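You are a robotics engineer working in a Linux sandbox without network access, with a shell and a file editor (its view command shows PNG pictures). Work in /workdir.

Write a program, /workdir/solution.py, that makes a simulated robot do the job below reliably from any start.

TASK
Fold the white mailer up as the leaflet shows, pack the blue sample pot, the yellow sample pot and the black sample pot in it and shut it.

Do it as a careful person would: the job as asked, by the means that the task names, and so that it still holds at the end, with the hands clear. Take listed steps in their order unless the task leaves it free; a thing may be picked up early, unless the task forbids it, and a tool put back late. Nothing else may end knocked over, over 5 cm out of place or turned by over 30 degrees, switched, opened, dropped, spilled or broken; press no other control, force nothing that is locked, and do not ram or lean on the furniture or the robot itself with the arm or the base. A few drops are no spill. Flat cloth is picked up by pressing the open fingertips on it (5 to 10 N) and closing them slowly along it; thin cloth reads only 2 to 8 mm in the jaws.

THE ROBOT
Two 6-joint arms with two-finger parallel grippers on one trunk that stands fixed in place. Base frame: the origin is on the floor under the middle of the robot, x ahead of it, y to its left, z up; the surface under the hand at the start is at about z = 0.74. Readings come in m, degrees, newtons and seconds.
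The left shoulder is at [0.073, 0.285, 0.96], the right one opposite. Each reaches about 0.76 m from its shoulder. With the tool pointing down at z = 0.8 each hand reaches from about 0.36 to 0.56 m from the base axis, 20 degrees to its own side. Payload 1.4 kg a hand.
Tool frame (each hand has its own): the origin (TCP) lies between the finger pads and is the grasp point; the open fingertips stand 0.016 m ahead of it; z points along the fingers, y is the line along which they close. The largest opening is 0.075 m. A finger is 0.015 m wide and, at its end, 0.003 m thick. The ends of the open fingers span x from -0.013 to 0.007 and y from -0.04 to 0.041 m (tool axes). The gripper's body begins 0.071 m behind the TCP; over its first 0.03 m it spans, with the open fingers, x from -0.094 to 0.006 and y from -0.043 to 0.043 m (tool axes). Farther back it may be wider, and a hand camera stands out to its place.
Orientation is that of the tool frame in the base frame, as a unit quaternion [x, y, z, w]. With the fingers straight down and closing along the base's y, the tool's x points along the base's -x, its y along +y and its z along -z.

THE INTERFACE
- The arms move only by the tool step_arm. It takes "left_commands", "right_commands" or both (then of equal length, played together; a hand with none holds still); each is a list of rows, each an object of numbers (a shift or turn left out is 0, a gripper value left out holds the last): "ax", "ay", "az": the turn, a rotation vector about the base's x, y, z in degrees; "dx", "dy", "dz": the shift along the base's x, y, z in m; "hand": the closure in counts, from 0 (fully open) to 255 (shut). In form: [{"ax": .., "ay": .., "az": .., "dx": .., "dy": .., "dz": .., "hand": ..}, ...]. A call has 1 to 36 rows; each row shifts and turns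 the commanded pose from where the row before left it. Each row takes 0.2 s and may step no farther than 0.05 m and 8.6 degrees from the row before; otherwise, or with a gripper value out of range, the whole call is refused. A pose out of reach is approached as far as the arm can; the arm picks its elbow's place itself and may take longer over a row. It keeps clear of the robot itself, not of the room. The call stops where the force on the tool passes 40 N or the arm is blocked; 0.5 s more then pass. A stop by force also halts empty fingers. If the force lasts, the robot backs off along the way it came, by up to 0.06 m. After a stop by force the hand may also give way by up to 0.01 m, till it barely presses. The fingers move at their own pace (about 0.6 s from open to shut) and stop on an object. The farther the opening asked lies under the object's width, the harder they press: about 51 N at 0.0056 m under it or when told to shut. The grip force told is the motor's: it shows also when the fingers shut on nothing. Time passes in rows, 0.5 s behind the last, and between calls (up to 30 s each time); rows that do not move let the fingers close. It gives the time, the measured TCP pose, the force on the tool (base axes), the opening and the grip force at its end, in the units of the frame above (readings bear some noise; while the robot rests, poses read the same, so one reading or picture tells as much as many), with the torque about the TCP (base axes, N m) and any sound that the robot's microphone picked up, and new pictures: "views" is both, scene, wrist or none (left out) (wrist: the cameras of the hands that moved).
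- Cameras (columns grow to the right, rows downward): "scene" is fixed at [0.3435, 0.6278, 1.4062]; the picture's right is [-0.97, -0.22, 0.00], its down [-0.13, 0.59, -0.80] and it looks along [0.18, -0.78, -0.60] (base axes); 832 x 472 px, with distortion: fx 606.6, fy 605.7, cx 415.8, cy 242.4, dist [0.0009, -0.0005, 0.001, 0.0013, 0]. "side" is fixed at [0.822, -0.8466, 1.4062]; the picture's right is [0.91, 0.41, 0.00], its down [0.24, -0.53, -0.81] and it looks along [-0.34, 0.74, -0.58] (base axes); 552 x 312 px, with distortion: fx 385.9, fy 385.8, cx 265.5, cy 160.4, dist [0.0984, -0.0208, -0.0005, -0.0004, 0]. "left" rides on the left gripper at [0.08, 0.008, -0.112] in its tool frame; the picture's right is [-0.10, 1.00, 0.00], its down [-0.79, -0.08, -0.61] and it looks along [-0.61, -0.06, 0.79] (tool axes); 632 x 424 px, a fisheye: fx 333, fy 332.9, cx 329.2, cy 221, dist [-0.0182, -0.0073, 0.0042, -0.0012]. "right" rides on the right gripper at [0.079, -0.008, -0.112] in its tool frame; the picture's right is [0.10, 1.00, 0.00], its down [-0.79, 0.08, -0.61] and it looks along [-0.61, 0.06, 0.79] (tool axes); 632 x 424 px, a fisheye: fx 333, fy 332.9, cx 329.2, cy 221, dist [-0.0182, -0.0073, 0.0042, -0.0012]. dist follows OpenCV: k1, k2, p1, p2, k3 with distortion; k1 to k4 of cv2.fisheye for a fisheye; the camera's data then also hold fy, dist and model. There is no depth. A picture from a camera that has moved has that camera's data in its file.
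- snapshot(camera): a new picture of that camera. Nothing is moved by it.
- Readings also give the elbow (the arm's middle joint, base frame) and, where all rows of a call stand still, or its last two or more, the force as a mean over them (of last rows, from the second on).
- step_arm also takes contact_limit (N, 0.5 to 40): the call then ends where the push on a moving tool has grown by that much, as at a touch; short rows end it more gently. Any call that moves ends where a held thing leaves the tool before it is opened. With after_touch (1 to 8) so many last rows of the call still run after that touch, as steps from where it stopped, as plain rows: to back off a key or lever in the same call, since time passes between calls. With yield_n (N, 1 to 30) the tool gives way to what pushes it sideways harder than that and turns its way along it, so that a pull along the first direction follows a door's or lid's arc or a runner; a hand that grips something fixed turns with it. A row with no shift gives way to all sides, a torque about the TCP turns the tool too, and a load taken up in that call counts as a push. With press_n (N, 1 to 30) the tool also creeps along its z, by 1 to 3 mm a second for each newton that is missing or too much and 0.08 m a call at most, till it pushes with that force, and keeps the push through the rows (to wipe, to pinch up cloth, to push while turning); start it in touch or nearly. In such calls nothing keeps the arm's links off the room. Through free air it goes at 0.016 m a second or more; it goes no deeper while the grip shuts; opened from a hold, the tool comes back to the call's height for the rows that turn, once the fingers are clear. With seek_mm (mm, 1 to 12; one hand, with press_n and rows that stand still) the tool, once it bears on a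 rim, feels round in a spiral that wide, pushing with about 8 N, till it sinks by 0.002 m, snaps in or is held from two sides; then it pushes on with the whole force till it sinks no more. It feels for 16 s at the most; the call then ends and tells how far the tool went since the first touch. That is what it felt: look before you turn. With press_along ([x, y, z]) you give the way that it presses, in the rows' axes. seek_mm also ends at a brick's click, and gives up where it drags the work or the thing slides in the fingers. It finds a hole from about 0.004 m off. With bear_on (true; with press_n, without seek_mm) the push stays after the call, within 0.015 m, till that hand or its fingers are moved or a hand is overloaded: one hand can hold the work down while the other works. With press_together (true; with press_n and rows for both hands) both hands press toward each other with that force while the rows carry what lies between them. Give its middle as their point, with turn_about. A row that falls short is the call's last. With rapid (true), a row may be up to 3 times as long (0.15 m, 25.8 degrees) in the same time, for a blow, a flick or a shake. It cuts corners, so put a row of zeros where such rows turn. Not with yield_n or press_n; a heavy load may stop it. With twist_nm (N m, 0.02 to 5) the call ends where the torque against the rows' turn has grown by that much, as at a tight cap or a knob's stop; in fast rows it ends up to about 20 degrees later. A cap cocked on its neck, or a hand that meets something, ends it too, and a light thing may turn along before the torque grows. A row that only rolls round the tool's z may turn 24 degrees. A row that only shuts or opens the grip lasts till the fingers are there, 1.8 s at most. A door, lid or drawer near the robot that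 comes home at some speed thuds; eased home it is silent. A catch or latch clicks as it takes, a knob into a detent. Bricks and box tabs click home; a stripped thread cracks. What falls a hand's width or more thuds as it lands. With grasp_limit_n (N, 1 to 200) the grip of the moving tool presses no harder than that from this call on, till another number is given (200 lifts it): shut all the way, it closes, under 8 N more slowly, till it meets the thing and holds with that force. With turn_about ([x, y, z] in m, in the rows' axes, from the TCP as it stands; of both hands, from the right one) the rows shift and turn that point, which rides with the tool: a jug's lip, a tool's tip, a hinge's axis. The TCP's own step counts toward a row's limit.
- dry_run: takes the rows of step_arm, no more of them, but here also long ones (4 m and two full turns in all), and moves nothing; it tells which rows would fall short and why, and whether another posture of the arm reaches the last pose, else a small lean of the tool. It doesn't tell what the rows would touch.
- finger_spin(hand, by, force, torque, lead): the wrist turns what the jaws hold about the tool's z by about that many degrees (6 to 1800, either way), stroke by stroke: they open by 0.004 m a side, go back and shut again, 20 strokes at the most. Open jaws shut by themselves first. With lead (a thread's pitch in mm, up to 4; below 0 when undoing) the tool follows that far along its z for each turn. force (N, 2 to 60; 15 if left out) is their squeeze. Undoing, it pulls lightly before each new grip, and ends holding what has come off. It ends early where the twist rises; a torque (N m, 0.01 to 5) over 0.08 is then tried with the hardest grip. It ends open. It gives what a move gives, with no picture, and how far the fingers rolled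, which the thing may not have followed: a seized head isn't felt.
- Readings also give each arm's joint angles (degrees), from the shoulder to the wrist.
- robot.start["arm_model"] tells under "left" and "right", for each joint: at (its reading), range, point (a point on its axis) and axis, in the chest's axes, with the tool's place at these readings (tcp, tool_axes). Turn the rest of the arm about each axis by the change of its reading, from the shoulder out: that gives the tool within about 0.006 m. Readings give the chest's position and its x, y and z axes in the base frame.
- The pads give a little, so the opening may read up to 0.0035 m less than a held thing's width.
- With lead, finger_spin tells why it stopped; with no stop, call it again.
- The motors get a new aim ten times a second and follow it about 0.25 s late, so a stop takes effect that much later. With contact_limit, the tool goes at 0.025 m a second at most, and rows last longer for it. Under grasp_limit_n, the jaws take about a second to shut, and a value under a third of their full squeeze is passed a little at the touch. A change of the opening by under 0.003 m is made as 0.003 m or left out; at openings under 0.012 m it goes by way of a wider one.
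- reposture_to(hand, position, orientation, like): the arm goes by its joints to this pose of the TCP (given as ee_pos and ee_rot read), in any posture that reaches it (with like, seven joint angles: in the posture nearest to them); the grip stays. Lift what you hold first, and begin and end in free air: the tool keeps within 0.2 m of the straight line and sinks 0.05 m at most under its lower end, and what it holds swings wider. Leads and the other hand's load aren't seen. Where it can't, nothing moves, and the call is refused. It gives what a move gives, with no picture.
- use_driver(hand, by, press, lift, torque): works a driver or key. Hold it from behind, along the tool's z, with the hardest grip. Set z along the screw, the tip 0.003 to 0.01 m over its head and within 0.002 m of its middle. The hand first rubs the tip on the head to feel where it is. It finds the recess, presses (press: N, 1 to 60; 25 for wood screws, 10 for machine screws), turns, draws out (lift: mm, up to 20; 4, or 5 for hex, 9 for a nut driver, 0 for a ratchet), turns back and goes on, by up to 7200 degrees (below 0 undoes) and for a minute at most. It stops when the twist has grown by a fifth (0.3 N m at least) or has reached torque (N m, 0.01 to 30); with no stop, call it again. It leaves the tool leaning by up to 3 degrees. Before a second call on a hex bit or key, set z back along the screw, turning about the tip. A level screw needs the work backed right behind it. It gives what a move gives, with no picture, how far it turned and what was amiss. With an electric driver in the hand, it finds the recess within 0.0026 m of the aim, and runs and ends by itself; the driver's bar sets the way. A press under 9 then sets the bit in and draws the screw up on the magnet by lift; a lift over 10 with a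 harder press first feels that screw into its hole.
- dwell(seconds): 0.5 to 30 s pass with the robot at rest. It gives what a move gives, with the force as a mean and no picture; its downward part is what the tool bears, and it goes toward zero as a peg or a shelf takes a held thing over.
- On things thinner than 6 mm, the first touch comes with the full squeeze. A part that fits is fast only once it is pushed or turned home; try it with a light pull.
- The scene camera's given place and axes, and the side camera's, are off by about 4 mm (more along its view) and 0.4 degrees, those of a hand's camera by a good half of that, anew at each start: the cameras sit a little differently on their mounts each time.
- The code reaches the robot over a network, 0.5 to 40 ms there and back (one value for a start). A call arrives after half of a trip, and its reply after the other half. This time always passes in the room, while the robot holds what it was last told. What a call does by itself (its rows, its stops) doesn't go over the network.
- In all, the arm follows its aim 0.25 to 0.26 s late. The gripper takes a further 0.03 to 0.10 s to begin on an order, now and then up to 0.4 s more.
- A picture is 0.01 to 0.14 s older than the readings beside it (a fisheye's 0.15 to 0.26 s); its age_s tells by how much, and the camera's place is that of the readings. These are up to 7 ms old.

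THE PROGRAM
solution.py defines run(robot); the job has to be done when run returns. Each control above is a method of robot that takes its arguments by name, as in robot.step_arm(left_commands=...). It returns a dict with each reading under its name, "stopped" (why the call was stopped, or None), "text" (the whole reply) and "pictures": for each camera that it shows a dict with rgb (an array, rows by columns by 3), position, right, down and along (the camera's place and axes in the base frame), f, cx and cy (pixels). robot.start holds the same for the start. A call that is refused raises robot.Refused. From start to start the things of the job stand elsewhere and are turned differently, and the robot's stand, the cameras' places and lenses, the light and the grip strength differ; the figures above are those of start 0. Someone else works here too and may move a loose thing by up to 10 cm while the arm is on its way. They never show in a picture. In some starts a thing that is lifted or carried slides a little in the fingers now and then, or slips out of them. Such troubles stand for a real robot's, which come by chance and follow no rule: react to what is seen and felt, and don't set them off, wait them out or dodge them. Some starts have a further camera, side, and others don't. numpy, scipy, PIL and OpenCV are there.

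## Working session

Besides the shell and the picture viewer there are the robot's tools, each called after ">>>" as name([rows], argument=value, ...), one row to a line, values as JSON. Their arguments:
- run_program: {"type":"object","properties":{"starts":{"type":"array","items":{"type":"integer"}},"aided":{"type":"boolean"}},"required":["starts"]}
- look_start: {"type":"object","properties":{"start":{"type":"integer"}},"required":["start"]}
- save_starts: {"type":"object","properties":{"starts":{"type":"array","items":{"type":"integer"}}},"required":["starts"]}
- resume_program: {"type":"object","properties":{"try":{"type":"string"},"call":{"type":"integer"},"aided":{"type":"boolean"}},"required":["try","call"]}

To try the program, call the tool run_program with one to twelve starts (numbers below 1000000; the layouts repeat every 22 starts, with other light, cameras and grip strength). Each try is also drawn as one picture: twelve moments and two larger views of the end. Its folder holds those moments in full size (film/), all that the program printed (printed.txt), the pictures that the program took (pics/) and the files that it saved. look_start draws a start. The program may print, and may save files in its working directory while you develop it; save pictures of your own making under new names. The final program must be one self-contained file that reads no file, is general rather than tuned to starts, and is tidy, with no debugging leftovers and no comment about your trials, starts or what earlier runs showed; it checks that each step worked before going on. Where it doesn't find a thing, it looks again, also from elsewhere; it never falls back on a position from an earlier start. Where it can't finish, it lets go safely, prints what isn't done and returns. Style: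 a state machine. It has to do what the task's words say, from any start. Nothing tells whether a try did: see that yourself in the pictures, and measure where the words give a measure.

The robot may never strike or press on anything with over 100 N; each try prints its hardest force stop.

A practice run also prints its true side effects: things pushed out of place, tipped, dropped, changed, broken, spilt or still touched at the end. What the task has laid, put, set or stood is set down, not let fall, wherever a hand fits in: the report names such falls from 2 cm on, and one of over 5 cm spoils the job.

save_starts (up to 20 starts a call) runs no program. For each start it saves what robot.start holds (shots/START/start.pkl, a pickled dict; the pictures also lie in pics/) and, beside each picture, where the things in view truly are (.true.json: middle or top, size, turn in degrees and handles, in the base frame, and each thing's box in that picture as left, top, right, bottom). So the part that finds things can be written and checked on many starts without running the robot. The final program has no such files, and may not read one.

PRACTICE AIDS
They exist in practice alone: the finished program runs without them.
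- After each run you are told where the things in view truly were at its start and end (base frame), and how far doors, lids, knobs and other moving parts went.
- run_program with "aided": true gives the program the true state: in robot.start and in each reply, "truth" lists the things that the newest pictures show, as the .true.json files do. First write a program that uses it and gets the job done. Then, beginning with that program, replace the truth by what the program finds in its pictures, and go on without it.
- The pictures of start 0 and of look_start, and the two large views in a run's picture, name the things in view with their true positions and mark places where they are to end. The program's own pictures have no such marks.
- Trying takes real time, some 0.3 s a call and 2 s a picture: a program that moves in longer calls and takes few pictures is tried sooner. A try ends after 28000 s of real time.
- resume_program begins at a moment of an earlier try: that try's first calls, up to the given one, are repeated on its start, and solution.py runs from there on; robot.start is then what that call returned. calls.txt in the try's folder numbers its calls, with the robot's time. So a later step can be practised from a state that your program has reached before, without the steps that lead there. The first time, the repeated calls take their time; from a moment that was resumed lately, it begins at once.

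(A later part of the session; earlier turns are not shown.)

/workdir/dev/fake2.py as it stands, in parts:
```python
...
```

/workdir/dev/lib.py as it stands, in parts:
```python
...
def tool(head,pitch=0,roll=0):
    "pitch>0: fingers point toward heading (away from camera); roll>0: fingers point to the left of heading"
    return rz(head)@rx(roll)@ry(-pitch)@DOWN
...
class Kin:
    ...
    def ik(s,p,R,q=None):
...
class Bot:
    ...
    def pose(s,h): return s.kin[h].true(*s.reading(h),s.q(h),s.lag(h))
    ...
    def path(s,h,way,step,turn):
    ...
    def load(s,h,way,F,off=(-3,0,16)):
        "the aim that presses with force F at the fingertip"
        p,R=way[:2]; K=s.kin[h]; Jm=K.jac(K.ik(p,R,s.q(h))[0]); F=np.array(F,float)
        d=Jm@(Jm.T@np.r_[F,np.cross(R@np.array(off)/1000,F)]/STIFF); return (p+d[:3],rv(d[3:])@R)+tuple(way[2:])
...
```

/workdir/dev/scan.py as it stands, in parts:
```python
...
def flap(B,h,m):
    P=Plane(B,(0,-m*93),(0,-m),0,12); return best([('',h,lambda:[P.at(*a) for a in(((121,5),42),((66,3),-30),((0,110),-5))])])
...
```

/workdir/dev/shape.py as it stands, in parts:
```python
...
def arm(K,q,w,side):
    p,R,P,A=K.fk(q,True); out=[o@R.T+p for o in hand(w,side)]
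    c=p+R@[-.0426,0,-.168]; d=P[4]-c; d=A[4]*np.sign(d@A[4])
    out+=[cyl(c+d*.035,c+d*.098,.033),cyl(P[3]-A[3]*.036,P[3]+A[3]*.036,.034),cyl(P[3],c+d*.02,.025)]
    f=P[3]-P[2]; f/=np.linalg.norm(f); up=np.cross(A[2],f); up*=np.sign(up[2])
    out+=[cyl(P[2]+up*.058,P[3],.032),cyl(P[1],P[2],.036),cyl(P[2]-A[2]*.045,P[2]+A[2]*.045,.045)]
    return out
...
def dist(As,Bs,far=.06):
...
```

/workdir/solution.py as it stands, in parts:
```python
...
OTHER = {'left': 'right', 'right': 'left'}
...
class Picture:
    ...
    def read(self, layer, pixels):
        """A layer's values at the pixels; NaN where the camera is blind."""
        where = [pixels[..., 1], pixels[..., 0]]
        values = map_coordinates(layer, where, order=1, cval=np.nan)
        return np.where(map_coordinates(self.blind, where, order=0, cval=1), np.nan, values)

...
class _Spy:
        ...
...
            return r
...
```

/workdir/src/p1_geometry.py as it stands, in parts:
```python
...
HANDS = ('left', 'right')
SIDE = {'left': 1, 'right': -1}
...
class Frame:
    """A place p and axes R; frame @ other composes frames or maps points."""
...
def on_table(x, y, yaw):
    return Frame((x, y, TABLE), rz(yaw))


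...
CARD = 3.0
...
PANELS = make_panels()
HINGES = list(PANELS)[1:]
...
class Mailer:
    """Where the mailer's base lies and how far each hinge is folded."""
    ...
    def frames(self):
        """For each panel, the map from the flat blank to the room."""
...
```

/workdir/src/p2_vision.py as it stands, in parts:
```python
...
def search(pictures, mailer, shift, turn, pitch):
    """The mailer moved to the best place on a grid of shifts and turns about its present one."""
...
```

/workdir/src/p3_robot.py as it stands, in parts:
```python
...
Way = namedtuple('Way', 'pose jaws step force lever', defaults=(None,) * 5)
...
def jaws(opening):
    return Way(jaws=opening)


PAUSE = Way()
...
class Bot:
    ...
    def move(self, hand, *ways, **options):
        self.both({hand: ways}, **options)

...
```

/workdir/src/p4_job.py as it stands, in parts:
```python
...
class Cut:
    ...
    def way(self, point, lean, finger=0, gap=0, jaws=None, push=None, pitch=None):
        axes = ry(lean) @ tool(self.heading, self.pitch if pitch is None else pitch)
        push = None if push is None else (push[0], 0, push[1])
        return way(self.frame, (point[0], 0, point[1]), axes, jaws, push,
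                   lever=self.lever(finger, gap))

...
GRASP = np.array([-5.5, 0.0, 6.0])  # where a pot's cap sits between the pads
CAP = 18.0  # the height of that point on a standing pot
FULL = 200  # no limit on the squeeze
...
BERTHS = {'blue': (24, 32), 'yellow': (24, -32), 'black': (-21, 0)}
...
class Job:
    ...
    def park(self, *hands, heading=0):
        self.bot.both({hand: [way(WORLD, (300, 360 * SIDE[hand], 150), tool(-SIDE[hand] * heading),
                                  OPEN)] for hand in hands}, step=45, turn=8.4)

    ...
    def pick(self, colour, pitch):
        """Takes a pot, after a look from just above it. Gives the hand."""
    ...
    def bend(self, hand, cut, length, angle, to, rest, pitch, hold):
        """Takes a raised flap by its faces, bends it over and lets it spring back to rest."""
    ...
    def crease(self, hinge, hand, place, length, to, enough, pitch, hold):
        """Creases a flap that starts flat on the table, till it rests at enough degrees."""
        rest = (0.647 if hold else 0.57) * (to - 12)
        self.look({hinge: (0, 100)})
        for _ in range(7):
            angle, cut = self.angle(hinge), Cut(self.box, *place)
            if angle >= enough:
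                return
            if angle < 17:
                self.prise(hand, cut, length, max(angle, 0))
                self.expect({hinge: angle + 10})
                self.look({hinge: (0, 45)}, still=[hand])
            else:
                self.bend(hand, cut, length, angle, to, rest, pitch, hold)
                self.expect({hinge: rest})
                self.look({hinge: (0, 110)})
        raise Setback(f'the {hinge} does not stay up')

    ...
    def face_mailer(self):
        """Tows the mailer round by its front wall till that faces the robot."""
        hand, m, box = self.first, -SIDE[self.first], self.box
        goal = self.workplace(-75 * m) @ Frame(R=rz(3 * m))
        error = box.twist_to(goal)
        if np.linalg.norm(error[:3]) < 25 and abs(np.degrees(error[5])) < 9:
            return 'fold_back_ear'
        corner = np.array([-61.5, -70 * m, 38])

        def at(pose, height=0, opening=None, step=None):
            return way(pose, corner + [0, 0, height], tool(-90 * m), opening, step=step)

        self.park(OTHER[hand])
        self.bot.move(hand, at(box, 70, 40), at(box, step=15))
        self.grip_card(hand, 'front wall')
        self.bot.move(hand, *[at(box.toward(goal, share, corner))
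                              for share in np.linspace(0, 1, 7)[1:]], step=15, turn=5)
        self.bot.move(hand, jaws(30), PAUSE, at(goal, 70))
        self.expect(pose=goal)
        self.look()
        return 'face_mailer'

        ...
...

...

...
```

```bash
        def at(angle, radius=32, opening=None, step=None):
            x, y = on_wing(angle, radius)
            height = LID_HINGE[2] + 66 + (radius - 32) / np.tan(np.radians(66))
            return way(lid, (x, m * y, height), tool(m * (angle - 90), 66), opening, step=step)

        def pinch(angle, gap, force=0):
            return astride_lid(lid, hand, *on_wing(angle, 38, CARD / 2), gap, gap,
                               polar(angle, -force))

        if self.angle(hinge) < 40:
            start = max(self.angle(hinge), 0)
            self.bot.move(hand, at(start, 100, 28), at(start, step=20))
            self.grip_card(hand, 'wing', 20)
            self.bot.move(hand, *[at(angle) for angle in np.linspace(start, 108, 9)[1:]], turn=6)
            self.bot.move(hand, at(91), at(73), at(56), jaws(24), PAUSE, at(56, 90), squeeze=FULL)
        self.bot.move(hand, astride_lid(lid, hand, 35, 165, 64, 64),
                      astride_lid(lid, hand, 32, 120, 64))
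        self.bot.move(hand, pinch(56, 64), pinch(72, 64, 0.5), pinch(90, 62, 1.5),
                      pinch(108, 56, 2), pinch(125, 44, 2), step=8)
        self.bot.move(hand, pinch(140, 28, 1), pinch(152, 20), pinch(162, 14), PAUSE, step=6)
        self.bot.move(hand, pinch(176, 4)._replace(jaws=0), PAUSE, step=6, squeeze=10)
        self.grip_card(hand, 'lid', 40, layers=3)
        self.holding.add(hand)
        self.expect({hinge: 172})

    def leave_lid(self, hand, lid, gap):
        x = 63 - gap
        self.bot.move(hand, astride_lid(lid, hand, x, 44, gap, gap), PAUSE,
                      astride_lid(lid, hand, x, 110, gap)._replace(step=15),
                      astride_lid(lid, hand, x, 150, gap, up=85, pitch=55), squeeze=FULL)
        self.holding.discard(hand)
        self.expect({hand + ' wing': 103})

    def fold_wings(self):
        """Folds each wing while the other hand holds the lid; the right hand keeps the lid."""
        self.look({'lid': (-15, 30), 'left wing': (0, 110), 'right wing': (0, 110)})
        lid = self.lid
        self.park(*HANDS)
        self.bot.move('right', astride_lid(lid, 'right', 46.5, 175, 30, 30, up=90),
                      astride_lid(lid, 'right', 46.5, 145, 30),
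                      astride_lid(lid, 'right', 46.5, 64, 30)._replace(step=20))
        self.grip_card('right', 'lid', 30)
        self.fold_wing('left', lid)
        self.bot.move('right', astride_lid(lid, 'right', 47.5, 64, 28, 28), PAUSE,
                      astride_lid(lid, 'right', 47.5, 160, 28), squeeze=FULL)
        self.fold_wing('right', lid)
        self.leave_lid('left', lid, 30)
        self.look()
        self.lid_in_hand = self.bot.pose('right').inv() @ self.lid
        return 'tuck_in'

    def held_lid(self):
        return self.bot.pose('right') @ self.lid_in_hand

    def tuck_in(self):
        """Lowers the lid, bends the tuck flap behind the front wall and lets the wall keep it."""
        box, bias = on_table(440, 50, 12), np.zeros(3)
        grip = self.lid_in_hand.inv()

        def on_tuck_flap(lid, angle, off=3, radius=34):
            x, z = np.array([61.5, 184]) + polar(90 + angle, radius) + polar(angle, off)
            return lid @ (x, -15, z)

        def stage(shut, angle, pitch, force=0, off=3, radius=34):
            lid = lowered(box, shut)
            point, pose = on_tuck_flap(lid, angle, off, radius), lid @ grip
            push = -force * lid.R @ np.insert(polar(angle), 1, 0)
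            brace = -(push @ box.R[:, 0]) * box.R[:, 0]
            return (way(Frame(), point + bias, box.R @ tool(0, pitch), 0, push),
                    Way(pose, force=brace, lever=pose.inv() @ point))

        def advance(*stages):
            left, right = zip(*[stage(*values) for values in stages])
            self.bot.both({'left': left, 'right': right}, step=12)
            error = on_tuck_flap(self.held_lid(), stages[-1][1]) - self.bot.pose('left') @ TIP
            return error - (error @ box.R[:, 1]) * box.R[:, 1]

        self.park('left')
        self.bot.move('right', *[Way(lowered(self.box.toward(box, share), self.angle('lid')) @ grip)
                                 for share in (0.33, 0.67, 1)], step=12)
        self.bot.move('right', *[Way(lowered(box, shut) @ grip)
                                 for shut in (10, 20, 28, 35, 42, 50, 58)], turn=4)
        self.expect({'lid': 58}, box)
        self.bot.move('left', way(box, (-70, 140, 170), tool(0, 15), 0),
                      stage(57, 40, 15, off=30)[0], stage(57, 40, 15)[0])
        bias += advance((57, 60, 20, 1.5), (57, 80, 30, 3), (57, 100, 40, 4.5))
        for _ in range(2):
            bias += advance((57, 125, 50, 5))
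        advance((63, 125, 50, 5), (69, 121, 50, 5))
        bias[:] = 0
        advance((70, 100, 50, 1), (70, 95, 50, 0, 18, 29))
        self.expect({'lid': 69, 'tuck flap': 103}, under(self.held_lid()))
        return 'shut_lid'

    def shut_lid(self):
        """Takes the lid over with a fingertip and presses it home."""
        box = self.box

        def on_lid(shut, off=0, press=0, step=None):
            return way(Frame(), lowered(box, shut) @ (63 + off, 0, LID_HINGE[2] + 98),
                       box.R @ tool(0, 15), 0, (0, 0, -press), step)

        self.bot.move('left', way(box, (-75, 0, 125), tool(0, 30)), on_lid(70, 15),
                      on_lid(70, 2, step=6))
        self.leave_lid('right', self.held_lid(), 15)
        self.bot.move('left', *[on_lid(shut, press=2) for shut in (75, 80, 85)],
                      on_lid(90, press=8), step=5)
        self.bot.wait(SETTLE)
        self.bot.move('left', on_lid(90), on_lid(90, 20), on_lid(90, 70), step=10)
        self.expect({'lid': 90, 'tuck flap': 90})
        return 'check'

    def check(self):
        self.bot.wait(SETTLE)
        self.look({'lid': (30, 93)})
        self.park(*HANDS)
        if self.angle('lid') < 84:
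            raise Stuck('the lid does not stay shut')
        return 'done'


def run(robot):
    job = Job(robot)
    try:
        job.run()
        print('The mailer is folded, packed and shut.')
    except (Stuck, robot.Refused) as reason:
        print(f'Not done, from the step {job.state} on: {reason}.')
        job.let_go()
E
cat > dev/hooks.py <<'E'


# ================= development hooks
import pickle as _pk, sys as _sys, time as _time, traceback as _tb
np.set_printoptions(precision=1,suppress=True,linewidth=200)
_ab=lambda k:''.join(w[0] for w in k.split()) if k!='left wing' and k!='right wing' else k[0]+'W'
_f=lambda v:'('+' '.join(f'{x:.0f}' for x in v)+')'
class _Spy:
    def __init__(s,robot,n=0): s.r=robot; s.n=n; s.start=robot.start; s.Refused=robot.Refused; s.T={}; s.t=0
    def __getattr__(s,k):
        def f(**kw):
            r=getattr(s.r,k)(**kw); s.n+=1; s.t=r.get('time_s',s.t)
            if k=='snapshot':
                for t in r.get('truth') or []: s.T[t['name'].replace('white mailer','').strip().replace('lid wing','wing')]=dict(t,n=s.n)
            return r
        return f
def _truth(spy,age=3):
    T=spy.T; 
    if '' not in T: return None
    m=T['']; c=np.array(m['centre'][:2]); a0=np.radians(m['yaw']+90); z=0
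    for k,v in {'back wall':(61.5,0),'front wall':(-61.5,0),'left outer wall':(0,93.2),'right outer wall':(0,-93.2)}.items():
        if k in T and T[k]['n']>=m['n']-1: z+=complex(*(np.array(T[k]['pivot'][:2])-c))*np.conj(complex(*v))
    a=a0+0.5*np.angle(z*np.exp(-1j*a0)) if z else a0
    return Mailer(on_table(*c*1000,np.degrees(a)),{k:T[k]['now'] for k in HINGES if k in T})
_D=dict(shots=[],states={},job=None,gauge=None)
def _w(f,name):
    def deco(g):
        old=getattr(f,name); setattr(f,name,lambda *a,**k:g(old,*a,**k))
    return deco
@_w(Bot,'picture')
def _(old,s,cam):
    p=old(s,cam); M=_truth(s.robot); j=_D['job']
    _D['shots'].append(dict(n=s.robot.n,cam=cam,state=j.state,lens=dict(p.lens,rgb=cv2.imencode('.jpg',p.lens['rgb'],[1,96,cv2.IMWRITE_JPEG_SAMPLING_FACTOR,cv2.IMWRITE_JPEG_SAMPLING_FACTOR_444])[1]),pose=(p.pose.p,p.pose.R),pivot=p.pivot,spread=p.spread,obstacles=p.obstacles,true=M and (M.pose.p,M.pose.R,M.angles),model=j.mailer and (j.mailer.pose.p,j.mailer.pose.R,j.mailer.angles),holding=set(j.holding),pots={k:t['centre'] for k,t in s.robot.T.items() if k.endswith('pot') and 'centre' in t}))
    return p
@_w(Bot,'send')
def _(old,s,rows,sq):
    old(s,rows,sq); j=_D['job']
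    extra=[l[:70] for l in s.state['text'].split('\n') if l and not l.startswith(('stops so far','time_s','left_','right_','chest','left joints','right joints'))]
    B=(j.box if j.mailer else WORLD)
    print(f'   #{s.robot.n}',*[f'{h[0]}{_f(B.inv()@s.pose(h)@TIP)} e{_f(B.R.T@(s.reading(h).p-s.commands[h].p))} F{_f(B.R.T@s.state[h+"_ft_force"])} w{s.width(h):.1f}' for h in rows],*(['!']+extra if extra else []))
    if j.state in WATCH and not _D.get('in'):
        for c in WATCHCAM: _peek(j,c)
        M=_truth(s.robot)
        if M: print('      true',_pose(M,j),s.robot.T['']['tilt'],{_ab(k):round(a) for k,a in M.angles.items() if _ab(k) in KEYS})
def _peek(j,c):
    sc=j.bot.scene
    if c=='side': j.bot.scene=None
    j.bot.picture(c); j.bot.scene=sc
def _pose(M,j):
    d=j.box.inv()@(_D['gauge'] or Frame())@M.pose; return np.r_[d.p[:2],d.yaw]
@_w(Job,'look')
def _(old,s,*a,**k):
    e=s.mailer; _D['in']=1
    try: P=old(s,*a,**k)
    finally: _D['in']=0
    M=_truth(s.bot.robot); d=e.pose.inv()@s.mailer.pose; m=s.mailer; _D['shots'][-1]['fit']=(m.pose.p,m.pose.R,m.angles)
    o=f'  #{s.bot.robot.n} look {_f([*m.pose.p[:2],m.pose.yaw])} moved{_f([*d.p[:2],d.yaw])} sup {support(P,m)[0]:.2f}/{len(P)}'
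    ks=[h for h in HINGES if a and a[0] and h in a[0] or M and abs(M.angles[h]-m.angles[h])>5]
    if M: o+=f' err{_pose(M,s)}'
    print(o,' '.join(f'{_ab(h)} {m.angles[h]:.0f}'+(f'/{M.angles[h]:.0f}' if M else '') for h in ks)); return P
@_w(Job,'find_pots')
def _(old,s):
    old(s); T=s.bot.robot.T; G=_D['gauge'] or Frame()
    print(f'  #{s.bot.robot.n} pots far',s.table.far,*[f'{c}{_f(p)}'+(f'err{_f(p-(G@(np.array(T[c+" sample pot"]["centre"])*1000))[:2])}' if c+' sample pot' in T else '') for c,p in s.pots.items()])
@_w(Arm,'learn')
def _(old,s,H,c,r):
    old(s,H,c,r); _D.setdefault('cal',[]).append(f'{np.linalg.norm(c[:3]):.0f}/{np.degrees(np.linalg.norm(c[3:])):.1f}')
def _state(name):
    @_w(Job,name)
    def _(old,s):
        r=s.bot.robot; s.bot.robot=None; s.visits[s.state,s.hand]-=1; _D['states'][r.n]=_pk.dumps(_flat((s.__dict__,_D['gauge']))); s.bot.robot=r; s.visits[s.state,s.hand]+=1
        print(f'#{r.n} t={r.t:.0f} real={_time.time()-_D["t0"]:.0f} == {name} {s.hand}')
        if name in STOP: raise KeyboardInterrupt
        n=old(s)
        if name=='calibrate':
            print('  cal',*_D.pop('cal',[])); M=_truth(r)
            if M: _D['gauge']=s.box@M.pose.inv(); print('  gauge',_f((s.box.p-M.pose.p)[:2]))
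        return n
def _flat(o):
    if isinstance(o,(Frame,Mailer,Table,Bot,Arm)): return {'__c':type(o).__name__,'d':_flat(o.__dict__)}
    if type(o) is dict: return {k:_flat(v) for k,v in o.items() if k not in('pictures','truth')}
    if type(o) in(list,tuple): return type(o)(map(_flat,o))
    return o
def _fat(o):
    if type(o) is dict and '__c' in o: x=object.__new__(globals()[o['__c']]); x.__dict__.update(_fat(o['d'])); return x
    if type(o) is dict: return {k:_fat(v) for k,v in o.items()}
    if type(o) in(list,tuple): return type(o)(map(_fat,o))
    return o
_names=list(Job.__dict__); 
for _n in _names[_names.index('survey'):]:
    if callable(Job.__dict__[_n]) and not _n.startswith('_'): _state(_n)
def run(robot):
    so=_sys.stdout; _sys.stdout=open('log.txt','w',buffering=1); _D['t0']=_time.time()
    spy=_Spy(robot,RESUME[1] if RESUME else 0)
    if RESUME:
        st=_pk.load(open(f'/workdir/runs/{RESUME[0]}/states.pkl','rb')); _D['states']={k:v for k,v in st.items() if k<=RESUME[1]}
        d,_D['gauge']=_fat(_pk.loads(st[RESUME[1]])); job=object.__new__(Job); job.__dict__.update(d); job.bot.robot=spy
        if 'PATCH' in globals(): PATCH(job)
    else: job=Job(spy)
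    _D['job']=job
    try:
        try: job.run(); print('DONE')
        except (Stuck,robot.Refused) as e: print('STUCK',job.state,e); job.let_go()
    except KeyboardInterrupt: pass
    except Exception: _tb.print_exc(file=_sys.stdout,limit=-4)
    finally:
        print(f'#{spy.n} t={spy.t:.0f} real={_time.time()-_D["t0"]:.0f} end')
        _pk.dump(_D['states'],open('states.pkl','wb')); _pk.dump(_D['shots'],open('shots2.pkl','wb')); _sys.stdout.close(); _sys.stdout=so
    print(*open('log.txt').read().split('\n')[-3:])
E
cat > dev/mk.py <<'E'
#!/usr/bin/env python3
"mk.py [-r run:call] [-s stop,states] [-w watch,states] [-c cams] [-k keys] [-p patch.py] | final"
import argparse,glob
a=argparse.ArgumentParser(); a.add_argument('final',nargs='?')
for k in 'rswckp': a.add_argument('-'+k,default='')
a=a.parse_args(); s=''.join(open(f).read() for f in sorted(glob.glob('/workdir/src/p*.py')))
if not a.final:
    L=lambda x:[v for v in x.split(',') if v]; r=None
    if a.r: n,c=a.r.split(':'); r=(sorted(glob.glob(f'/workdir/runs/{n}*'))[-1].split('/')[-1],int(c)); print(r)
    s+=f'\nRESUME={r}; STOP={L(a.s)}; WATCH={L(a.w)}; WATCHCAM={L(a.c or "side")}; KEYS={L(a.k)}\n'+(open(a.p).read() if a.p else '')+open('/workdir/dev/hooks.py').read()
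open('/workdir/solution.py','w').write(s)
E
python3 - <<'E'
s=open('/workdir/src/p4_job.py').read()
def cutout(name,nxt):
    global s
    i=s.index(f'    def {name}('); j=s.index(f'    def {nxt}(',i); t=s[i:j]; s=s[:i]+s[j:]; return t
t=cutout('hold_side_wall','roll_side')+cutout('fold_wing','leave_lid')+cutout('leave_lid','fold_wings')+cutout('held_lid','tuck_in')
s=s.replace('    def workplace(',t+'    def workplace(')
open('/workdir/src/p4_job.py','w').write(s)
E
cat > dev/fake2.py <<'E'
"offline reach and collision check of solution.py: fake2.py START [states to list touches for]"
import sys; sys.path.insert(0,'/workdir/dev')
import lib, json, glob, os, pickle, numpy as np
from shape import arm,dist,boxv
from scipy.spatial.transform import Rotation as Rot
BODY=[boxv((-.2,.13),(-.42,.42),(.82,.92))]
G={}; exec(compile(open('/workdir/solution.py').read(),'solution.py','exec'),G); globals().update({k:v for k,v in G.items() if not k.startswith('__')})
SHOW=sys.argv[2].split(',') if len(sys.argv)>2 else []
class Fake:
    Refused=ValueError
    def __init__(s,i):
        s.start=pickle.load(open(f'/workdir/shots/{i}/start.pkl','rb')); T={}
        for f in glob.glob(f'/workdir/shots/{i}/pics/*.true.json'):
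            for t in json.load(open(f))['things']: T[t['name']]=t
        s.T=T; s.r=dict(s.start); s.k={h:lib.Kin(s.start,h) for h in HANDS}; s.n=0; s.t=0
    def step_arm(s,**kw):
        s.n+=1; r=s.r=dict(s.r,stopped=None,text=''); bad={}; hit={}; j=_D['job']
        P={h:[np.array(r[h+'_ee_pos']),Rot.from_quat(r[h+'_ee_rot']).as_matrix(),np.radians(np.array(r[h+'_joint angles'])[lib.J])] for h in s.k}
        n=max(len(kw.get(h+'_commands',[])) for h in s.k); s.t+=.5+.2*n; r['time_s']=s.t
        def low(k,v,lim,*a):
            if v<lim and v<bad.get(k,(99,))[0]: bad[k]=(round(v),)+a
        if j.state in SHOW: Pn={k:(F@np.array([(x,y,z) for z in(0,3) for x,y in PANELS[k].outline]))/1000 for k,F in j.mailer.frames().items()}
        for i in range(n):
            for h in s.k:
                rows=kw.get(h+'_commands')
                if not rows: continue
                row=rows[i]; p,R,q=P[h]; d=np.array([row.get(k,0) for k in('dx','dy','dz')]); w=np.array([row.get(k,0) for k in('ax','ay','az')])
                if np.linalg.norm(d)>.05 or np.linalg.norm(w)>8.6: bad['step']=(0,d,w)
                p=p+d; R=lib.rv(np.radians(w))@R
                if 'hand' in row: r[h+'_gripper_width']=max(.075*(1-row['hand']/255),.041 if kw.get('grasp_limit_n')==25 else .002)
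                q,e,m=s.k[h].ik(p,R,q); P[h]=[p,R,q]; low('reach '+h,m-e*1000,3,i,np.degrees(q).round(),p.round(3))
            if i%2==(n-1)%2 or j.state in SHOW:
                S={h:arm(s.k[h],P[h][2],r[h+'_gripper_width'],h) for h in s.k}
                for h in S:
                    low('body '+h,dist(S[h][:13],BODY,.02)[0]*1000,10,i)
                    low('table '+h,min(x[:,2].min() for x in S[h][8:])*1000-740,15,i)
                    if j.state in SHOW and h+'_commands' in kw:
                        for k in Pn:
                            d=dist(S[h],[Pn[k]],.006)
                            if d[1] is not None: e=hit.setdefault(h[0]+':'+_ab(k),[i,set(),9]); e[1].add(d[1]); e[2]=min(e[2],d[0]*1000)
                d=dist(*S.values(),.02); low('hh',d[0]*1000,10,i,d[1:])
        for h in s.k:
            p,R,q=P[h]; r[h+'_ee_pos']=p; r[h+'_ee_rot']=Rot.from_matrix(R).as_quat(); r[h+'_joint angles']=np.insert(np.degrees(q),2,0)
        if j.state=='roll_side': r['text']='heard: click'
        f=sys._getframe()
        while f and not(f.f_code.co_filename=='solution.py' and f.f_code.co_qualname.startswith('Job.')): f=f.f_back
        w=f'#{s.n}/{n} {j.state}.{f.f_code.co_name}:{f.f_lineno}'
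        if hit: print(w,*[f'{k}@{v[0]}{sorted(v[1])}{v[2]:.0f}' for k,v in hit.items()],file=sys.stderr)
        if bad: print(w,bad,file=sys.stderr)
        return r
    def snapshot(s,camera): s.n+=1; return s.start
    def dwell(s,seconds): s.n+=1; s.t+=seconds; return s.r
os.makedirs('/tmp/fake',exist_ok=True); os.chdir('/tmp/fake')
F=Fake(int(sys.argv[1])); m=F.T['white mailer']; M0=Mailer(on_table(*np.array(m['centre'][:2])*1000,m['yaw']+90))
pots={c:np.array(F.T[c+' sample pot']['centre'][:2])*1000 for c in POTS}; inbox=[]
G['search']=lambda p,m,*a:M0
G['refine']=lambda p,m,*a:(m,np.zeros((1,6)),[np.eye(6)*1e-6]); G['scan']=lambda p,m,*a:m; G['support']=lambda *a:(1,999)
def fp(pics,c,pts,pitch,allowed=True):
    if pts.shape[0]<80: return pots[c],float(c in inbox)
    F.c=c; return pots[c],1.
G['find_pot']=fp
oc=Job.carry
def carry(s,h,*w):
    oc(s,h,*w); pots[F.c]=(s.bot.pose(h)@GRASP)[:2]
    if s.state=='pack_pots' and F.c not in inbox: inbox.append(F.c)
Job.carry=carry
ot=Table.__init__
def ti(s,p,m,k): ot(s,[Picture(c,Frame(np.array(c['position'])*1000,np.array([c['right'],c['down'],c['along']]).T),0,0,[]) for c in F.start['pictures'].values()],m,pots.values()); s.far=max(s.far,660)
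Table.__init__=ti
so=sys.stdout; G['run'](F); L=open('log.txt').read()
if 'Traceback' in L: print(L[L.index('Traceback'):])
E
python3 dev/mk.py; time python3 dev/fake2.py 4; grep -v '^  ' /tmp/fake/log.txt
```

```text
DONE #426 t=671 real=21 end 
#0 t=0 real=0 == survey right
#2 t=0 real=0 == calibrate right
#62 t=0 real=3 == clear_pots right
#73 t=93 real=4 == clear_pots right
#84 t=105 real=5 == clear_pots right
#88 t=0 real=5 == turn_blank right
#96 t=117 real=6 == turn_blank right
#99 t=0 real=6 == crease_tuck_flap left
#128 t=0 real=7 == raise_front_wall left
#158 t=0 real=8 == face_mailer left
#166 t=0 real=9 == face_mailer left
#166 t=0 real=9 == fold_back_ear left
#196 t=0 real=10 == fold_front_ear left
#203 t=291 real=11 == fold_front_ear left
#206 t=0 real=11 == crease_side_flap left
#216 t=311 real=11 == crease_side_flap left
#219 t=0 real=11 == shift_mailer left
#222 t=320 real=11 == fold_back_ear right
#252 t=0 real=13 == fold_front_ear right
#259 t=393 real=13 == fold_front_ear right
#262 t=0 real=13 == crease_side_flap right
#272 t=413 real=14 == crease_side_flap right
#275 t=0 real=14 == shift_mailer right
#278 t=421 real=14 == raise_back_wall left
#290 t=442 real=15 == roll_side left
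#307 t=472 real=15 == roll_side right
#330 t=510 real=16 == pack_pots left
#345 t=529 real=17 == pack_pots left
#360 t=548 real=18 == pack_pots left
#375 t=567 real=19 == pack_pots left
#378 t=0 real=19 == fold_wings left
#407 t=0 real=20 == tuck_in left
#416 t=642 real=21 == shut_lid left
#421 t=659 real=21 == check left
DONE
#426 t=671 real=21 end#152/14 raise_front_wall.bend:1088 {'hh': (0, 7, (13, 8)), 'table left': (-4, 13)}
#154/12 raise_front_wall.bend:1095 {'hh': (0, 1, (15, 8))}
#190/14 fold_back_ear.bend:1088 {'hh': (0, 11, (15, 12)), 'table left': (-10, 13)}
#192/12 fold_back_ear.bend:1095 {'hh': (0, 1, (15, 12))}
#246/14 fold_back_ear.bend:1088 {'table right': (-9, 13), 'hh': (5, 11, (12, 15))}

real	0m22.382s
user	0m21.255s
sys	0m0.382s
```

```bash
cd /workdir; python3 - <<'E'
s=open('/workdir/src/p4_job.py').read()
s=s.replace("""            else:
                self.bend(hand, cut""","""            else:
                self.park(OTHER[hand])
                self.bend(hand, cut""")
open('/workdir/src/p4_job.py','w').write(s)
s=open('dev/fake2.py').read()
s=s.replace("""        while f and not(f.f_code.co_filename=='solution.py' and f.f_code.co_qualname.startswith('Job.')): f=f.f_back""","""        while f and not(f.f_code.co_filename=='solution.py' and f.f_code.co_qualname.startswith('Job.') and f.f_code.co_name!='carry'): f=f.f_back""").replace("'table '+h,min(x[:,2].min() for x in S[h][8:])*1000-740,15","'table '+h,min(x[:,2].min() for x in S[h][8:])*1000-740,-11 if 'ear' in j.state or 'front' in j.state else 15").replace("""w=f'#{s.n}/{n} {j.state}.{f.f_code.co_name}:{f.f_lineno}'""","""w=f'#{s.n}/{n} {j.state[:9]}.{f.f_code.co_name}:{f.f_lineno}'""")
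open('dev/fake2.py','w').write(s)
E
python3 dev/mk.py; python3 dev/fake2.py 1 pack_pots,raise_back_wall,shift_mailer,fold_front_ear,face_mailer,fold_wings,check 2>&1 | cut -c1-200
```

```text
#163/1 face_mail.grip_card:971 r:fw@0[4]0 r:rfe@0[4]0
#164/18 face_mail.face_mailer:1313 r:fw@0[0, 1, 4]0 r:rfe@0[5]3 r:lfe@17[5]5
#165/5 face_mail.face_mailer:1315 r:fw@0[0, 1]0 r:lfe@0[4]0
#201/1 fold_fron.grip_card:971 l:fw@0[5]0 l:lfe@0[5]5
#203/3 fold_fron.fold_front_ear:1341 r:rfe@0[5]0
#204/22 fold_fron.fold_front_ear:1344 r:rfe@0[5]3 r:fw@20[1]1
#206/17 fold_fron.fold_front_ear:1346 r:fw@0[1]3
#224/12 shift_mai.shift_mailer:1393 l:fw@0[4, 5]0 l:lfe@0[4, 5]0
#257/12 fold_fron.hold_front_wall:1125 r:rfe@11[5]5
#258/1 fold_fron.grip_card:971 r:fw@0[1]0 r:rfe@0[1]4
#260/3 fold_fron.fold_front_ear:1341 l:lfe@0[1]0
#261/22 fold_fron.fold_front_ear:1344 l:lfe@0[1]3 l:fw@20[5]1
#263/17 fold_fron.fold_front_ear:1346 l:fw@0[5]3
#281/6 shift_mai.shift_mailer:1393 r:fw@0[0, 1]0 r:rfe@0[4]0 r:riw@2[6, 7, 8]0 r:row@3[4]0 r:rwt@3[4]0
#282/5 shift_mai.shift_mailer:1394 r:rwt@0[4]4 r:riw@0[4, 5]0
#288/1 raise_bac.grip_card:971 r:rbe@0[4]0
#289/12 raise_bac.raise_back_wall:1419 r:rbe@0[0, 4]0
#291/1 raise_bac.grip_card:971 l:lbe@0[0]0
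#292/5 raise_bac.raise_back_wall:1424 r:row@0[4]6
#293/7 raise_bac.park:880 r:riw@0[4]1
#294/10 raise_bac.raise_back_wall:1427 l:lbe@0[0]0 l:low@6[0, 1]0 l:lfe@7[5]0 l:liw@8[8]0 l:fw@9[7]0 l:lwt@9[3]1
#335/10 pack_pots.look:910 r:fw@0[0]0
#348/12 pack_pots.pack_pots:1502 l:tf@8[12]0 l:b@10[4]2
#349/10 pack_pots.pack_pots:1505 l:b@0[4]2 l:tf@0[12]0 l:lwt@0[2, 3]5 l:liw@0[2, 3]4
#363/12 pack_pots.pack_pots:1502 r:tf@8[12]0 r:b@10[0]2
#364/10 pack_pots.pack_pots:1505 r:b@0[0]2 r:tf@0[12]0 r:rwt@0[6, 7]5 r:riw@0[6, 7]4
#377/8 pack_pots.pack_pots:1501 r:tf@4[8]5
#378/10 pack_pots.pack_pots:1502 r:tf@5[12]1 r:fw@7[6, 7]2 r:b@8[0]3
#379/9 pack_pots.pack_pots:1505 r:b@0[0]3 r:fw@0[5, 6, 7]2 r:tf@0[8, 12]2
#380/10 pack_pots.look:910 r:tf@0[8]0
#388/1 fold_wing.grip_card:971 r:l@0[4]0 r:rW@0[1]0
#390/1 fold_wing.grip_card:971 l:lW@0[4]0
#391/24 fold_wing.fold_wing:1158 l:lW@0[0, 1]0
#395/5 fold_wing.fold_wing:1164 l:l@0[0, 1]0 l:lW@0[1, 8]0 l:tf@1[1]0
#396/2 fold_wing.fold_wing:1165 l:l@0[0]0 l:tf@0[5]0 l:lW@0[1]0
#397/1 fold_wing.grip_card:971 l:l@0[0]0 l:tf@0[5]0 l:lW@0[1]0
#400/1 fold_wing.grip_card:971 r:rW@0[0]0
#401/24 fold_wing.fold_wing:1158 r:rW@0[4, 5]0
#405/5 fold_wing.fold_wing:1164 r:l@0[4, 5]0 r:rW@0[5, 8]0 r:tf@1[5]0
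#406/2 fold_wing.fold_wing:1165 r:l@0[4]0 r:tf@0[1]0 r:rW@0[5]0
#407/1 fold_wing.grip_card:971 r:l@0[4]0 r:tf@0[1]0 r:rW@0[5]0
#408/10 fold_wing.leave_lid:1172 l:l@0[0]0 l:tf@0[1]1 l:lW@0[0, 1]0
DONE #430 t=683 real=28 end 
```

```bash
cd /workdir; cat > dev/plan2.py <<'E'
import sys; sys.path.insert(0,'/workdir/dev')
import lib,pickle,numpy as np,glob
from shape import arm,dist,boxv
exec(''.join(open(f).read() for f in sorted(glob.glob('/workdir/src/p*.py'))))
st=pickle.load(open('/workdir/shots/4/start.pkl','rb')); K={h:lib.Kin(st,h) for h in HANDS}
TRAY={k:90 for k in HINGES if k.split()[-1] not in('lid','flap','wing')}
ab=lambda k:''.join(w[0] for w in k.split())
def pieces(m): return {k:(F@np.array([(x,y,z) for z in(0,3) for x,y in PANELS[k].outline]))/1000 for k,F in m.frames().items()}
def body(h,w,gap):
    q,e,mg=K[h].ik(w.pose.p/1000,w.pose.R); return arm(K[h],q,gap/1000,h),(mg if e<1e-4 else -e*1000)
def clear(h,w,gap,m,skip=('base',),far=.03):
    S,mg=body(h,w,gap); d={k:dist(S,[P],far) for k,P in pieces(m).items() if k not in skip}; k=min(d,key=lambda k:d[k][0])
    return (round(d[k][0]*1000) if mg>3 else -1),ab(k),d[k][1],round(min(x[:,2].min() for x in S[8:])*1000-740)
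E
cat > /tmp/t.py <<'E'
exec(open('/workdir/dev/plan2.py').read())
B=on_table(380,0,0); m=Mailer(B,dict(TRAY,**{'tuck flap':52}))
for x,y in((24,-32),(15,-36),(-21,0),(-25,0)):
  print(x,y)
  for hd in(-20,-10,0,10,20,30):
    print('  ',hd,[(p,)+clear('right',way(B,(x,y,21),tool(hd,p),lever=GRASP),50,m)[:3] for p in((35,40,44,48) if x>0 else (20,24,28,32))])
E
python3 /tmp/t.py
```

```text
24 -32
   -20 [(35, 0, 'l', 3), (40, 0, 'l', 3), (44, 1, 'l', 3), (48, 6, 'fw', 8)]
   -10 [(35, 0, 'l', 3), (40, 0, 'tf', 12), (44, 3, 'tf', 12), (48, 8, 'fw', 8)]
   0 [(35, 0, 'tf', 12), (40, 0, 'tf', 12), (44, 4, 'riw', 7), (48, 4, 'riw', 7)]
   10 [(35, 0, 'l', 7), (40, 0, 'tf', 12), (44, 0, 'rwt', 7), (48, 0, 'rfe', 6)]
   20 [(35, 0, 'l', 8), (40, 0, 'l', 7), (44, 0, 'row', 6), (48, 0, 'row', 6)]
   30 [(35, 0, 'l', 8), (40, 0, 'l', 8), (44, 0, 'l', 7), (48, 0, 'rbe', 5)]
15 -36
   -20 [(35, 0, 'l', 3), (40, 0, 'tf', 12), (44, 3, 'fw', 7), (48, 0, 'fw', 8)]
   -10 [(35, 0, 'tf', 12), (40, 0, 'tf', 12), (44, 7, 'riw', 6), (48, 2, 'fw', 8)]
   0 [(35, 0, 'tf', 12), (40, 0, 'riw', 6), (44, 0, 'riw', 6), (48, 0, 'riw', 6)]
   10 [(35, 0, 'tf', 12), (40, 0, 'tf', 12), (44, 0, 'rfe', 6), (48, 0, 'rfe', 6)]
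   20 [(35, 0, 'l', 7), (40, 0, 'tf', 12), (44, 0, 'rfe', 5), (48, 0, 'fw', 3)]
   30 [(35, 0, 'l', 8), (40, 0, 'l', 7), (44, 0, 'rbe', 5), (48, 0, 'fw', 3)]
-21 0
   -20 [(20, 0, 'fw', 5), (24, 0, 'fw', 5), (28, 0, 'fw', 5), (32, 0, 'fw', 5)]
   -10 [(20, 0, 'tf', 12), (24, 0, 'fw', 6), (28, 0, 'fw', 5), (32, 0, 'fw', 5)]
   0 [(20, 0, 'tf', 12), (24, 0, 'tf', 12), (28, 1, 'tf', 12), (32, 0, 'fw', 2)]
   10 [(20, 0, 'tf', 12), (24, 0, 'fw', 2), (28, 0, 'fw', 1), (32, 0, 'fw', 1)]
   20 [(20, 0, 'fw', 1), (24, 0, 'fw', 1), (28, 0, 'fw', 1), (32, 0, 'fw', 1)]
   30 [(20, 0, 'fw', 1), (24, 0, 'fw', 1), (28, 0, 'fw', 1), (32, 0, 'fw', 1)]
-25 0
   -20 [(20, 0, 'fw', 5), (24, 0, 'fw', 5), (28, 0, 'fw', 5), (32, 0, 'fw', 5)]
   -10 [(20, 0, 'fw', 6), (24, 0, 'fw', 5), (28, 0, 'fw', 5), (32, 0, 'fw', 5)]
   0 [(20, 0, 'tf', 12), (24, 0, 'tf', 12), (28, 0, 'fw', 2), (32, 0, 'fw', 2)]
   10 [(20, 0, 'fw', 2), (24, 0, 'fw', 1), (28, 0, 'fw', 1), (32, 0, 'fw', 1)]
   20 [(20, 0, 'fw', 1), (24, 0, 'fw', 1), (28, 0, 'fw', 1), (32, 0, 'fw', 1)]
   30 [(20, 0, 'fw', 1), (24, 0, 'fw', 1), (28, 0, 'fw', 1), (32, 0, 'fw', 1)]
```

```bash
cd /workdir; cat > /tmp/t.py <<'E'
exec(open('/workdir/dev/plan2.py').read())
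B=on_table(380,0,0); m=Mailer(B,dict(TRAY,**{'tuck flap':0}))
for x,y in((24,-28),(20,-28),(15,-30),(-18,0),(-22,0)):
  print(x,y)
  for hd in(-10,-5,0,5):
    print('  ',hd,[(p,)+clear('right',way(B,(x,y,21),tool(hd,p),lever=GRASP),50,m)[:3] for p in((32,35,38,41,44) if x>0 else (10,14,18,22,26))])
E
python3 /tmp/t.py
```

```text
24 -28
   -10 [(32, 0, 'l', 8), (35, 0, 'l', 3), (38, 0, 'l', 3), (41, 3, 'l', 3), (44, 9, 'l', 3)]
   -5 [(32, 0, 'l', 8), (35, 0, 'l', 3), (38, 2, 'l', 3), (41, 7, 'l', 3), (44, 11, 'riw', 6)]
   0 [(32, 0, 'l', 3), (35, 0, 'l', 7), (38, 6, 'l', 7), (41, 8, 'riw', 7), (44, 8, 'riw', 7)]
   5 [(32, 0, 'l', 8), (35, 0, 'l', 7), (38, 2, 'l', 7), (41, 3, 'riw', 7), (44, 3, 'riw', 7)]
20 -28
   -10 [(32, 0, 'l', 3), (35, 0, 'l', 3), (38, 2, 'l', 3), (41, 7, 'l', 3), (44, 11, 'fw', 8)]
   -5 [(32, 0, 'l', 3), (35, 0, 'l', 3), (38, 6, 'l', 3), (41, 11, 'riw', 6), (44, 11, 'riw', 7)]
   0 [(32, 0, 'l', 3), (35, 4, 'l', 7), (38, 8, 'riw', 7), (41, 8, 'riw', 7), (44, 8, 'riw', 7)]
   5 [(32, 0, 'l', 7), (35, 0, 'l', 7), (38, 4, 'riw', 7), (41, 3, 'riw', 7), (44, 3, 'riw', 7)]
15 -30
   -10 [(32, 0, 'l', 3), (35, 1, 'l', 3), (38, 7, 'l', 3), (41, 11, 'fw', 7), (44, 7, 'fw', 7)]
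   -5 [(32, 0, 'l', 3), (35, 5, 'l', 3), (38, 9, 'riw', 6), (41, 9, 'riw', 6), (44, 9, 'riw', 6)]
   0 [(32, 4, 'l', 7), (35, 6, 'riw', 7), (38, 6, 'riw', 7), (41, 6, 'riw', 7), (44, 6, 'riw', 7)]
   5 [(32, 0, 'l', 7), (35, 2, 'riw', 7), (38, 2, 'riw', 7), (41, 1, 'riw', 7), (44, 1, 'riw', 7)]
-18 0
   -10 [(10, 0, 'l', 8), (14, 0, 'tf', 12), (18, 6, 'tf', 12), (22, 4, 'fw', 6), (26, 0, 'fw', 6)]
   -5 [(10, 0, 'l', 3), (14, 0, 'tf', 12), (18, 6, 'tf', 12), (22, 7, 'fw', 6), (26, 4, 'fw', 6)]
   0 [(10, 0, 'l', 12), (14, 0, 'tf', 12), (18, 6, 'tf', 12), (22, 11, 'fw', 6), (26, 7, 'fw', 7)]
   5 [(10, 0, 'l', 7), (14, 0, 'tf', 12), (18, 6, 'tf', 12), (22, 7, 'fw', 2), (26, 4, 'fw', 2)]
-22 0
   -10 [(10, 0, 'l', 3), (14, 0, 'tf', 12), (18, 4, 'fw', 6), (22, 0, 'fw', 6), (26, 0, 'fw', 6)]
   -5 [(10, 0, 'l', 12), (14, 0, 'tf', 12), (18, 7, 'fw', 6), (22, 4, 'fw', 6), (26, 0, 'fw', 6)]
   0 [(10, 0, 'l', 12), (14, 0, 'tf', 12), (18, 11, 'tf', 12), (22, 8, 'fw', 6), (26, 4, 'fw', 6)]
   5 [(10, 0, 'l', 12), (14, 0, 'tf', 12), (18, 7, 'fw', 2), (22, 4, 'fw', 2), (26, 0, 'fw', 2)]
```

```bash
cd /workdir; cat > /tmp/t.py <<'E'
exec(open('/workdir/dev/plan2.py').read())
for yaw in(0,-15,-30):
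 B=on_table(380,0,yaw); m=Mailer(B,dict(TRAY,**{'tuck flap':0})); print('yaw',yaw)
 for x,y in((-5,-50),(-5,0),(0,-50),(0,0)):
  for hd in(90,):
    print('  ',x,y,hd,[(p,)+clear('right',way(B,(x,y,21),tool(hd,p),lever=GRASP),50,m)[:3] for p in(0,10,20,30,40)])
B=on_table(380,0,0); m=Mailer(B,dict(TRAY,**{'tuck flap':0}))
for x,y in((-20,-45),(-15,-40),(-10,-30),(0,-40),(10,-45),(-20,-20),(10,0),(0,20)):
    print(x,y,max((clear('right',way(B,(x,y,21),tool(hd,p),lever=GRASP),50,m)[:3],hd,p) for hd in range(-60,121,10) for p in range(-10,50,5)))
E
python3 /tmp/t.py
```

```text
yaw 0
   -5 -50 90 [(0, 0, 'l', 12), (10, 0, 'l', 12), (20, 0, 'l', 12), (30, 0, 'l', 12), (40, 0, 'l', 12)]
   -5 0 90 [(0, 0, 'l', 12), (10, 0, 'l', 12), (20, 0, 'l', 12), (30, 0, 'l', 12), (40, 0, 'l', 12)]
   0 -50 90 [(0, 0, 'l', 12), (10, 0, 'l', 12), (20, 0, 'l', 12), (30, 0, 'l', 12), (40, 0, 'l', 12)]
   0 0 90 [(0, 0, 'l', 12), (10, 0, 'l', 12), (20, 0, 'l', 12), (30, 0, 'l', 12), (40, 0, 'l', 12)]
yaw -15
   -5 -50 90 [(0, 0, 'l', 12), (10, 0, 'l', 12), (20, 0, 'tf', 12), (30, 0, 'tf', 12), (40, 0, 'tf', 12)]
   -5 0 90 [(0, 2, 'lw', 12), (10, 0, 'tf', 12), (20, 0, 'tf', 12), (30, 0, 'tf', 12), (40, 0, 'tf', 12)]
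   0 -50 90 [(0, 0, 'l', 12), (10, 0, 'l', 12), (20, 0, 'tf', 12), (30, 0, 'tf', 12), (40, 0, 'tf', 12)]
   0 0 90 [(0, 0, 'l', 12), (10, 0, 'l', 12), (20, 0, 'tf', 12), (30, 0, 'tf', 12), (40, 0, 'tf', 12)]
yaw -30
   -5 -50 90 [(0, 6, 'tf', 12), (10, 5, 'tf', 12), (20, 3, 'tf', 12), (30, 0, 'rwt', 7), (40, 0, 'rfe', 2)]
   -5 0 90 [(0, 10, 'fw', 2), (10, 9, 'fw', 2), (20, 6, 'tf', 12), (30, 6, 'fw', 3), (40, 6, 'fw', 3)]
   0 -50 90 [(0, 0, 'tf', 12), (10, 0, 'tf', 12), (20, 0, 'tf', 12), (30, 0, 'tf', 12), (40, 0, 'tf', 12)]
   0 0 90 [(0, 11, 'l', 6), (10, 5, 'tf', 12), (20, 0, 'tf', 12), (30, 0, 'tf', 12), (40, 2, 'tf', 12)]
-20 -45 ((0, 'tf', 12), 10, 15)
-15 -40 ((3, 'riw', 6), -10, 25)
-10 -30 ((8, 'fw', 7), -10, 25)
0 -40 ((3, 'riw', 7), -10, 35)
10 -45 ((2, 'riw', 5), -20, 40)
-20 -20 ((11, 'fw', 6), 0, 20)
10 0 ((14, 'l', 7), 0, 35)
0 20 ((15, 'l', 7), 0, 30)
```

```bash
cd /workdir; cat > dev/ed.py <<'E'
class Ed:
    def __init__(s,f='p4_job'): s.f=f'/workdir/src/{f}.py'; s.s=open(s.f).read()
    def __enter__(s): return s
    def __exit__(s,t,*a):
        if t is None: open(s.f,'w').write(s.s)
    def r(s,a,b,n=1):
        assert s.s.count(a)==n,(s.s.count(a),a); s.s=s.s.replace(a,b)
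    def span(s,name):
        import re
        m=re.search(rf'^( *)def {name}\(',s.s,re.M); i=m.start(); ind=len(m[1])
        e=re.search(rf'\n\n+ {{0,{ind}}}[^ \n]',s.s[i:]); return i,(i+e.start()+1 if e else len(s.s))
    def d(s,name,text):
        i,j=s.span(name); s.s=s.s[:i]+text.lstrip('\n')+s.s[j:] if text else s.s[:i]+s.s[j+1:]
    def before(s,name,text):
        i,j=s.span(name); s.s=s.s[:i]+text.lstrip('\n')+'\n'+s.s[i:]
    def between(s,a,b,text):
        assert s.s.count(a)==1,(s.s.count(a),a); i=s.s.index(a); j=s.s.index(b,i); s.s=s.s[:i]+text+s.s[j:]
E
python3 - <<'E'
import sys; sys.path.insert(0,'/workdir/dev')
from ed import Ed
with Ed() as e:
    e.d('crease_tuck_flap','')
    e.r("return 'crease_tuck_flap'","return 'raise_front_wall'")
    e.r("BERTHS = {'blue': (24, 32), 'yellow': (24, -32), 'black': (-21, 0)}","BERTHS = {'blue': (22, 29, 4, 42), 'yellow': (22, -29, -4, 42), 'black': (-20, 0, 0, 20)}")
    e.r("np.hypot(x - 60, y - 300) < 630 - margin","np.hypot(x - 60, y - 300) < 540 - margin")
    e.r("""        x, y = BERTHS[colour]
        hand, pitch = self.pick(colour, 40 if x > 0 else 28)

        def at(x, y, height, opening=None, step=None):
            return way(box, (x, y, CAP + CARD + height), tool(0, pitch), opening, step=step,
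                       lever=GRASP)

        pose = self.bot.pose(hand)
        beside, above = at(-25, 230 * SIDE[hand], 78), at(-25, y, 78)
        self.carry(hand, Way(Frame((0, 0, 40)) @ pose), beside)
        self.carry(hand, above)
        self.carry(hand, at(-22, y, 55, step=15), at(min(x, 5), y, 18, step=10),
                   at(x, y, 5, step=8), at(x, y, -1, step=4))
        self.carrying = None
        self.bot.move(hand, jaws(50), PAUSE, at(x - 5, y, 16, step=8), at(-22, y, 55, step=15),
                      above, squeeze=FULL)
""","""        x, y, heading, pitch = BERTHS[colour]
        hand, pitch = self.pick(colour, pitch)

        def at(height, y=y, back=0, step=None):
            return way(box, (x - back, y, CAP + CARD + height), tool(heading, pitch), step=step,
                       lever=GRASP)

        beside, above = at(78, 230 * SIDE[hand], 10), at(78, back=4)
        self.carry(hand, Way(Frame((0, 0, 40)) @ self.bot.pose(hand)), beside)
        self.carry(hand, above, at(30, back=4, step=15))
        self.carry(hand, at(8, back=3, step=8), at(-1, step=4))
        self.carrying = None
        self.bot.move(hand, jaws(50), PAUSE, at(30, back=2, step=10), above, at(100, back=30),
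                      squeeze=FULL)
""")
    e.r('Puts the next pot in, under the overhanging tuck flap.','Puts the next pot in.')
    e.r("""        self.bot.move('left', way(box, (-70, 140, 170), tool(0, 15), 0),
                      stage(57, 40, 15, off=30)[0], stage(57, 40, 15)[0])
        bias += advance((57, 60, 20, 1.5), (57, 80, 30, 3), (57, 100, 40, 4.5))
""","""        self.bot.move('left', way(box, (-70, 140, 190), tool(0, 10), 0),
                      stage(57, 0, 10, off=30)[0], stage(57, 0, 10)[0]._replace(step=10))
        bias += advance((57, 20, 12, 1.2), (57, 40, 15, 2))
        bias += advance((57, 60, 20, 2.6), (57, 80, 30, 3.3), (57, 100, 40, 4.5))
""")
E
sed -i 's/s.t=r.get(.time_s.,s.t)/s.t=r.get("time_s") or s.t/' dev/hooks.py
python3 dev/mk.py -w tuck_in,shut_lid -k l,tf,lW,rW; python3 dev/fake2.py 1 pack_pots,raise_back_wall 2>&1 | cut -c1-200
```

```text
#258/1 raise_bac.grip_card:971 r:rbe@0[4]0
#259/12 raise_bac.raise_back_wall:1412 r:rbe@0[0, 4]0
#261/1 raise_bac.grip_card:971 l:lbe@0[0]0
#262/5 raise_bac.raise_back_wall:1417 r:row@0[4]6
#263/7 raise_bac.park:880 r:riw@0[4]1
#264/10 raise_bac.raise_back_wall:1420 l:lbe@0[0]0 l:low@6[0, 1]0 l:lfe@7[5]0 l:liw@8[8]0 l:fw@9[7]0 l:lwt@9[3]1
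#305/10 pack_pots.look:910 r:fw@0[0]0
#318/6 pack_pots.pack_pots:1494 l:b@4[4]2
#319/10 pack_pots.pack_pots:1496 l:b@0[4]2
#333/6 pack_pots.pack_pots:1494 r:b@4[0]2
#334/10 pack_pots.pack_pots:1496 r:b@0[0]2
#348/6 pack_pots.pack_pots:1494 r:b@5[4]3
#349/10 pack_pots.pack_pots:1496 r:b@0[4]3
DONE #415 t=643 real=23 end 
```

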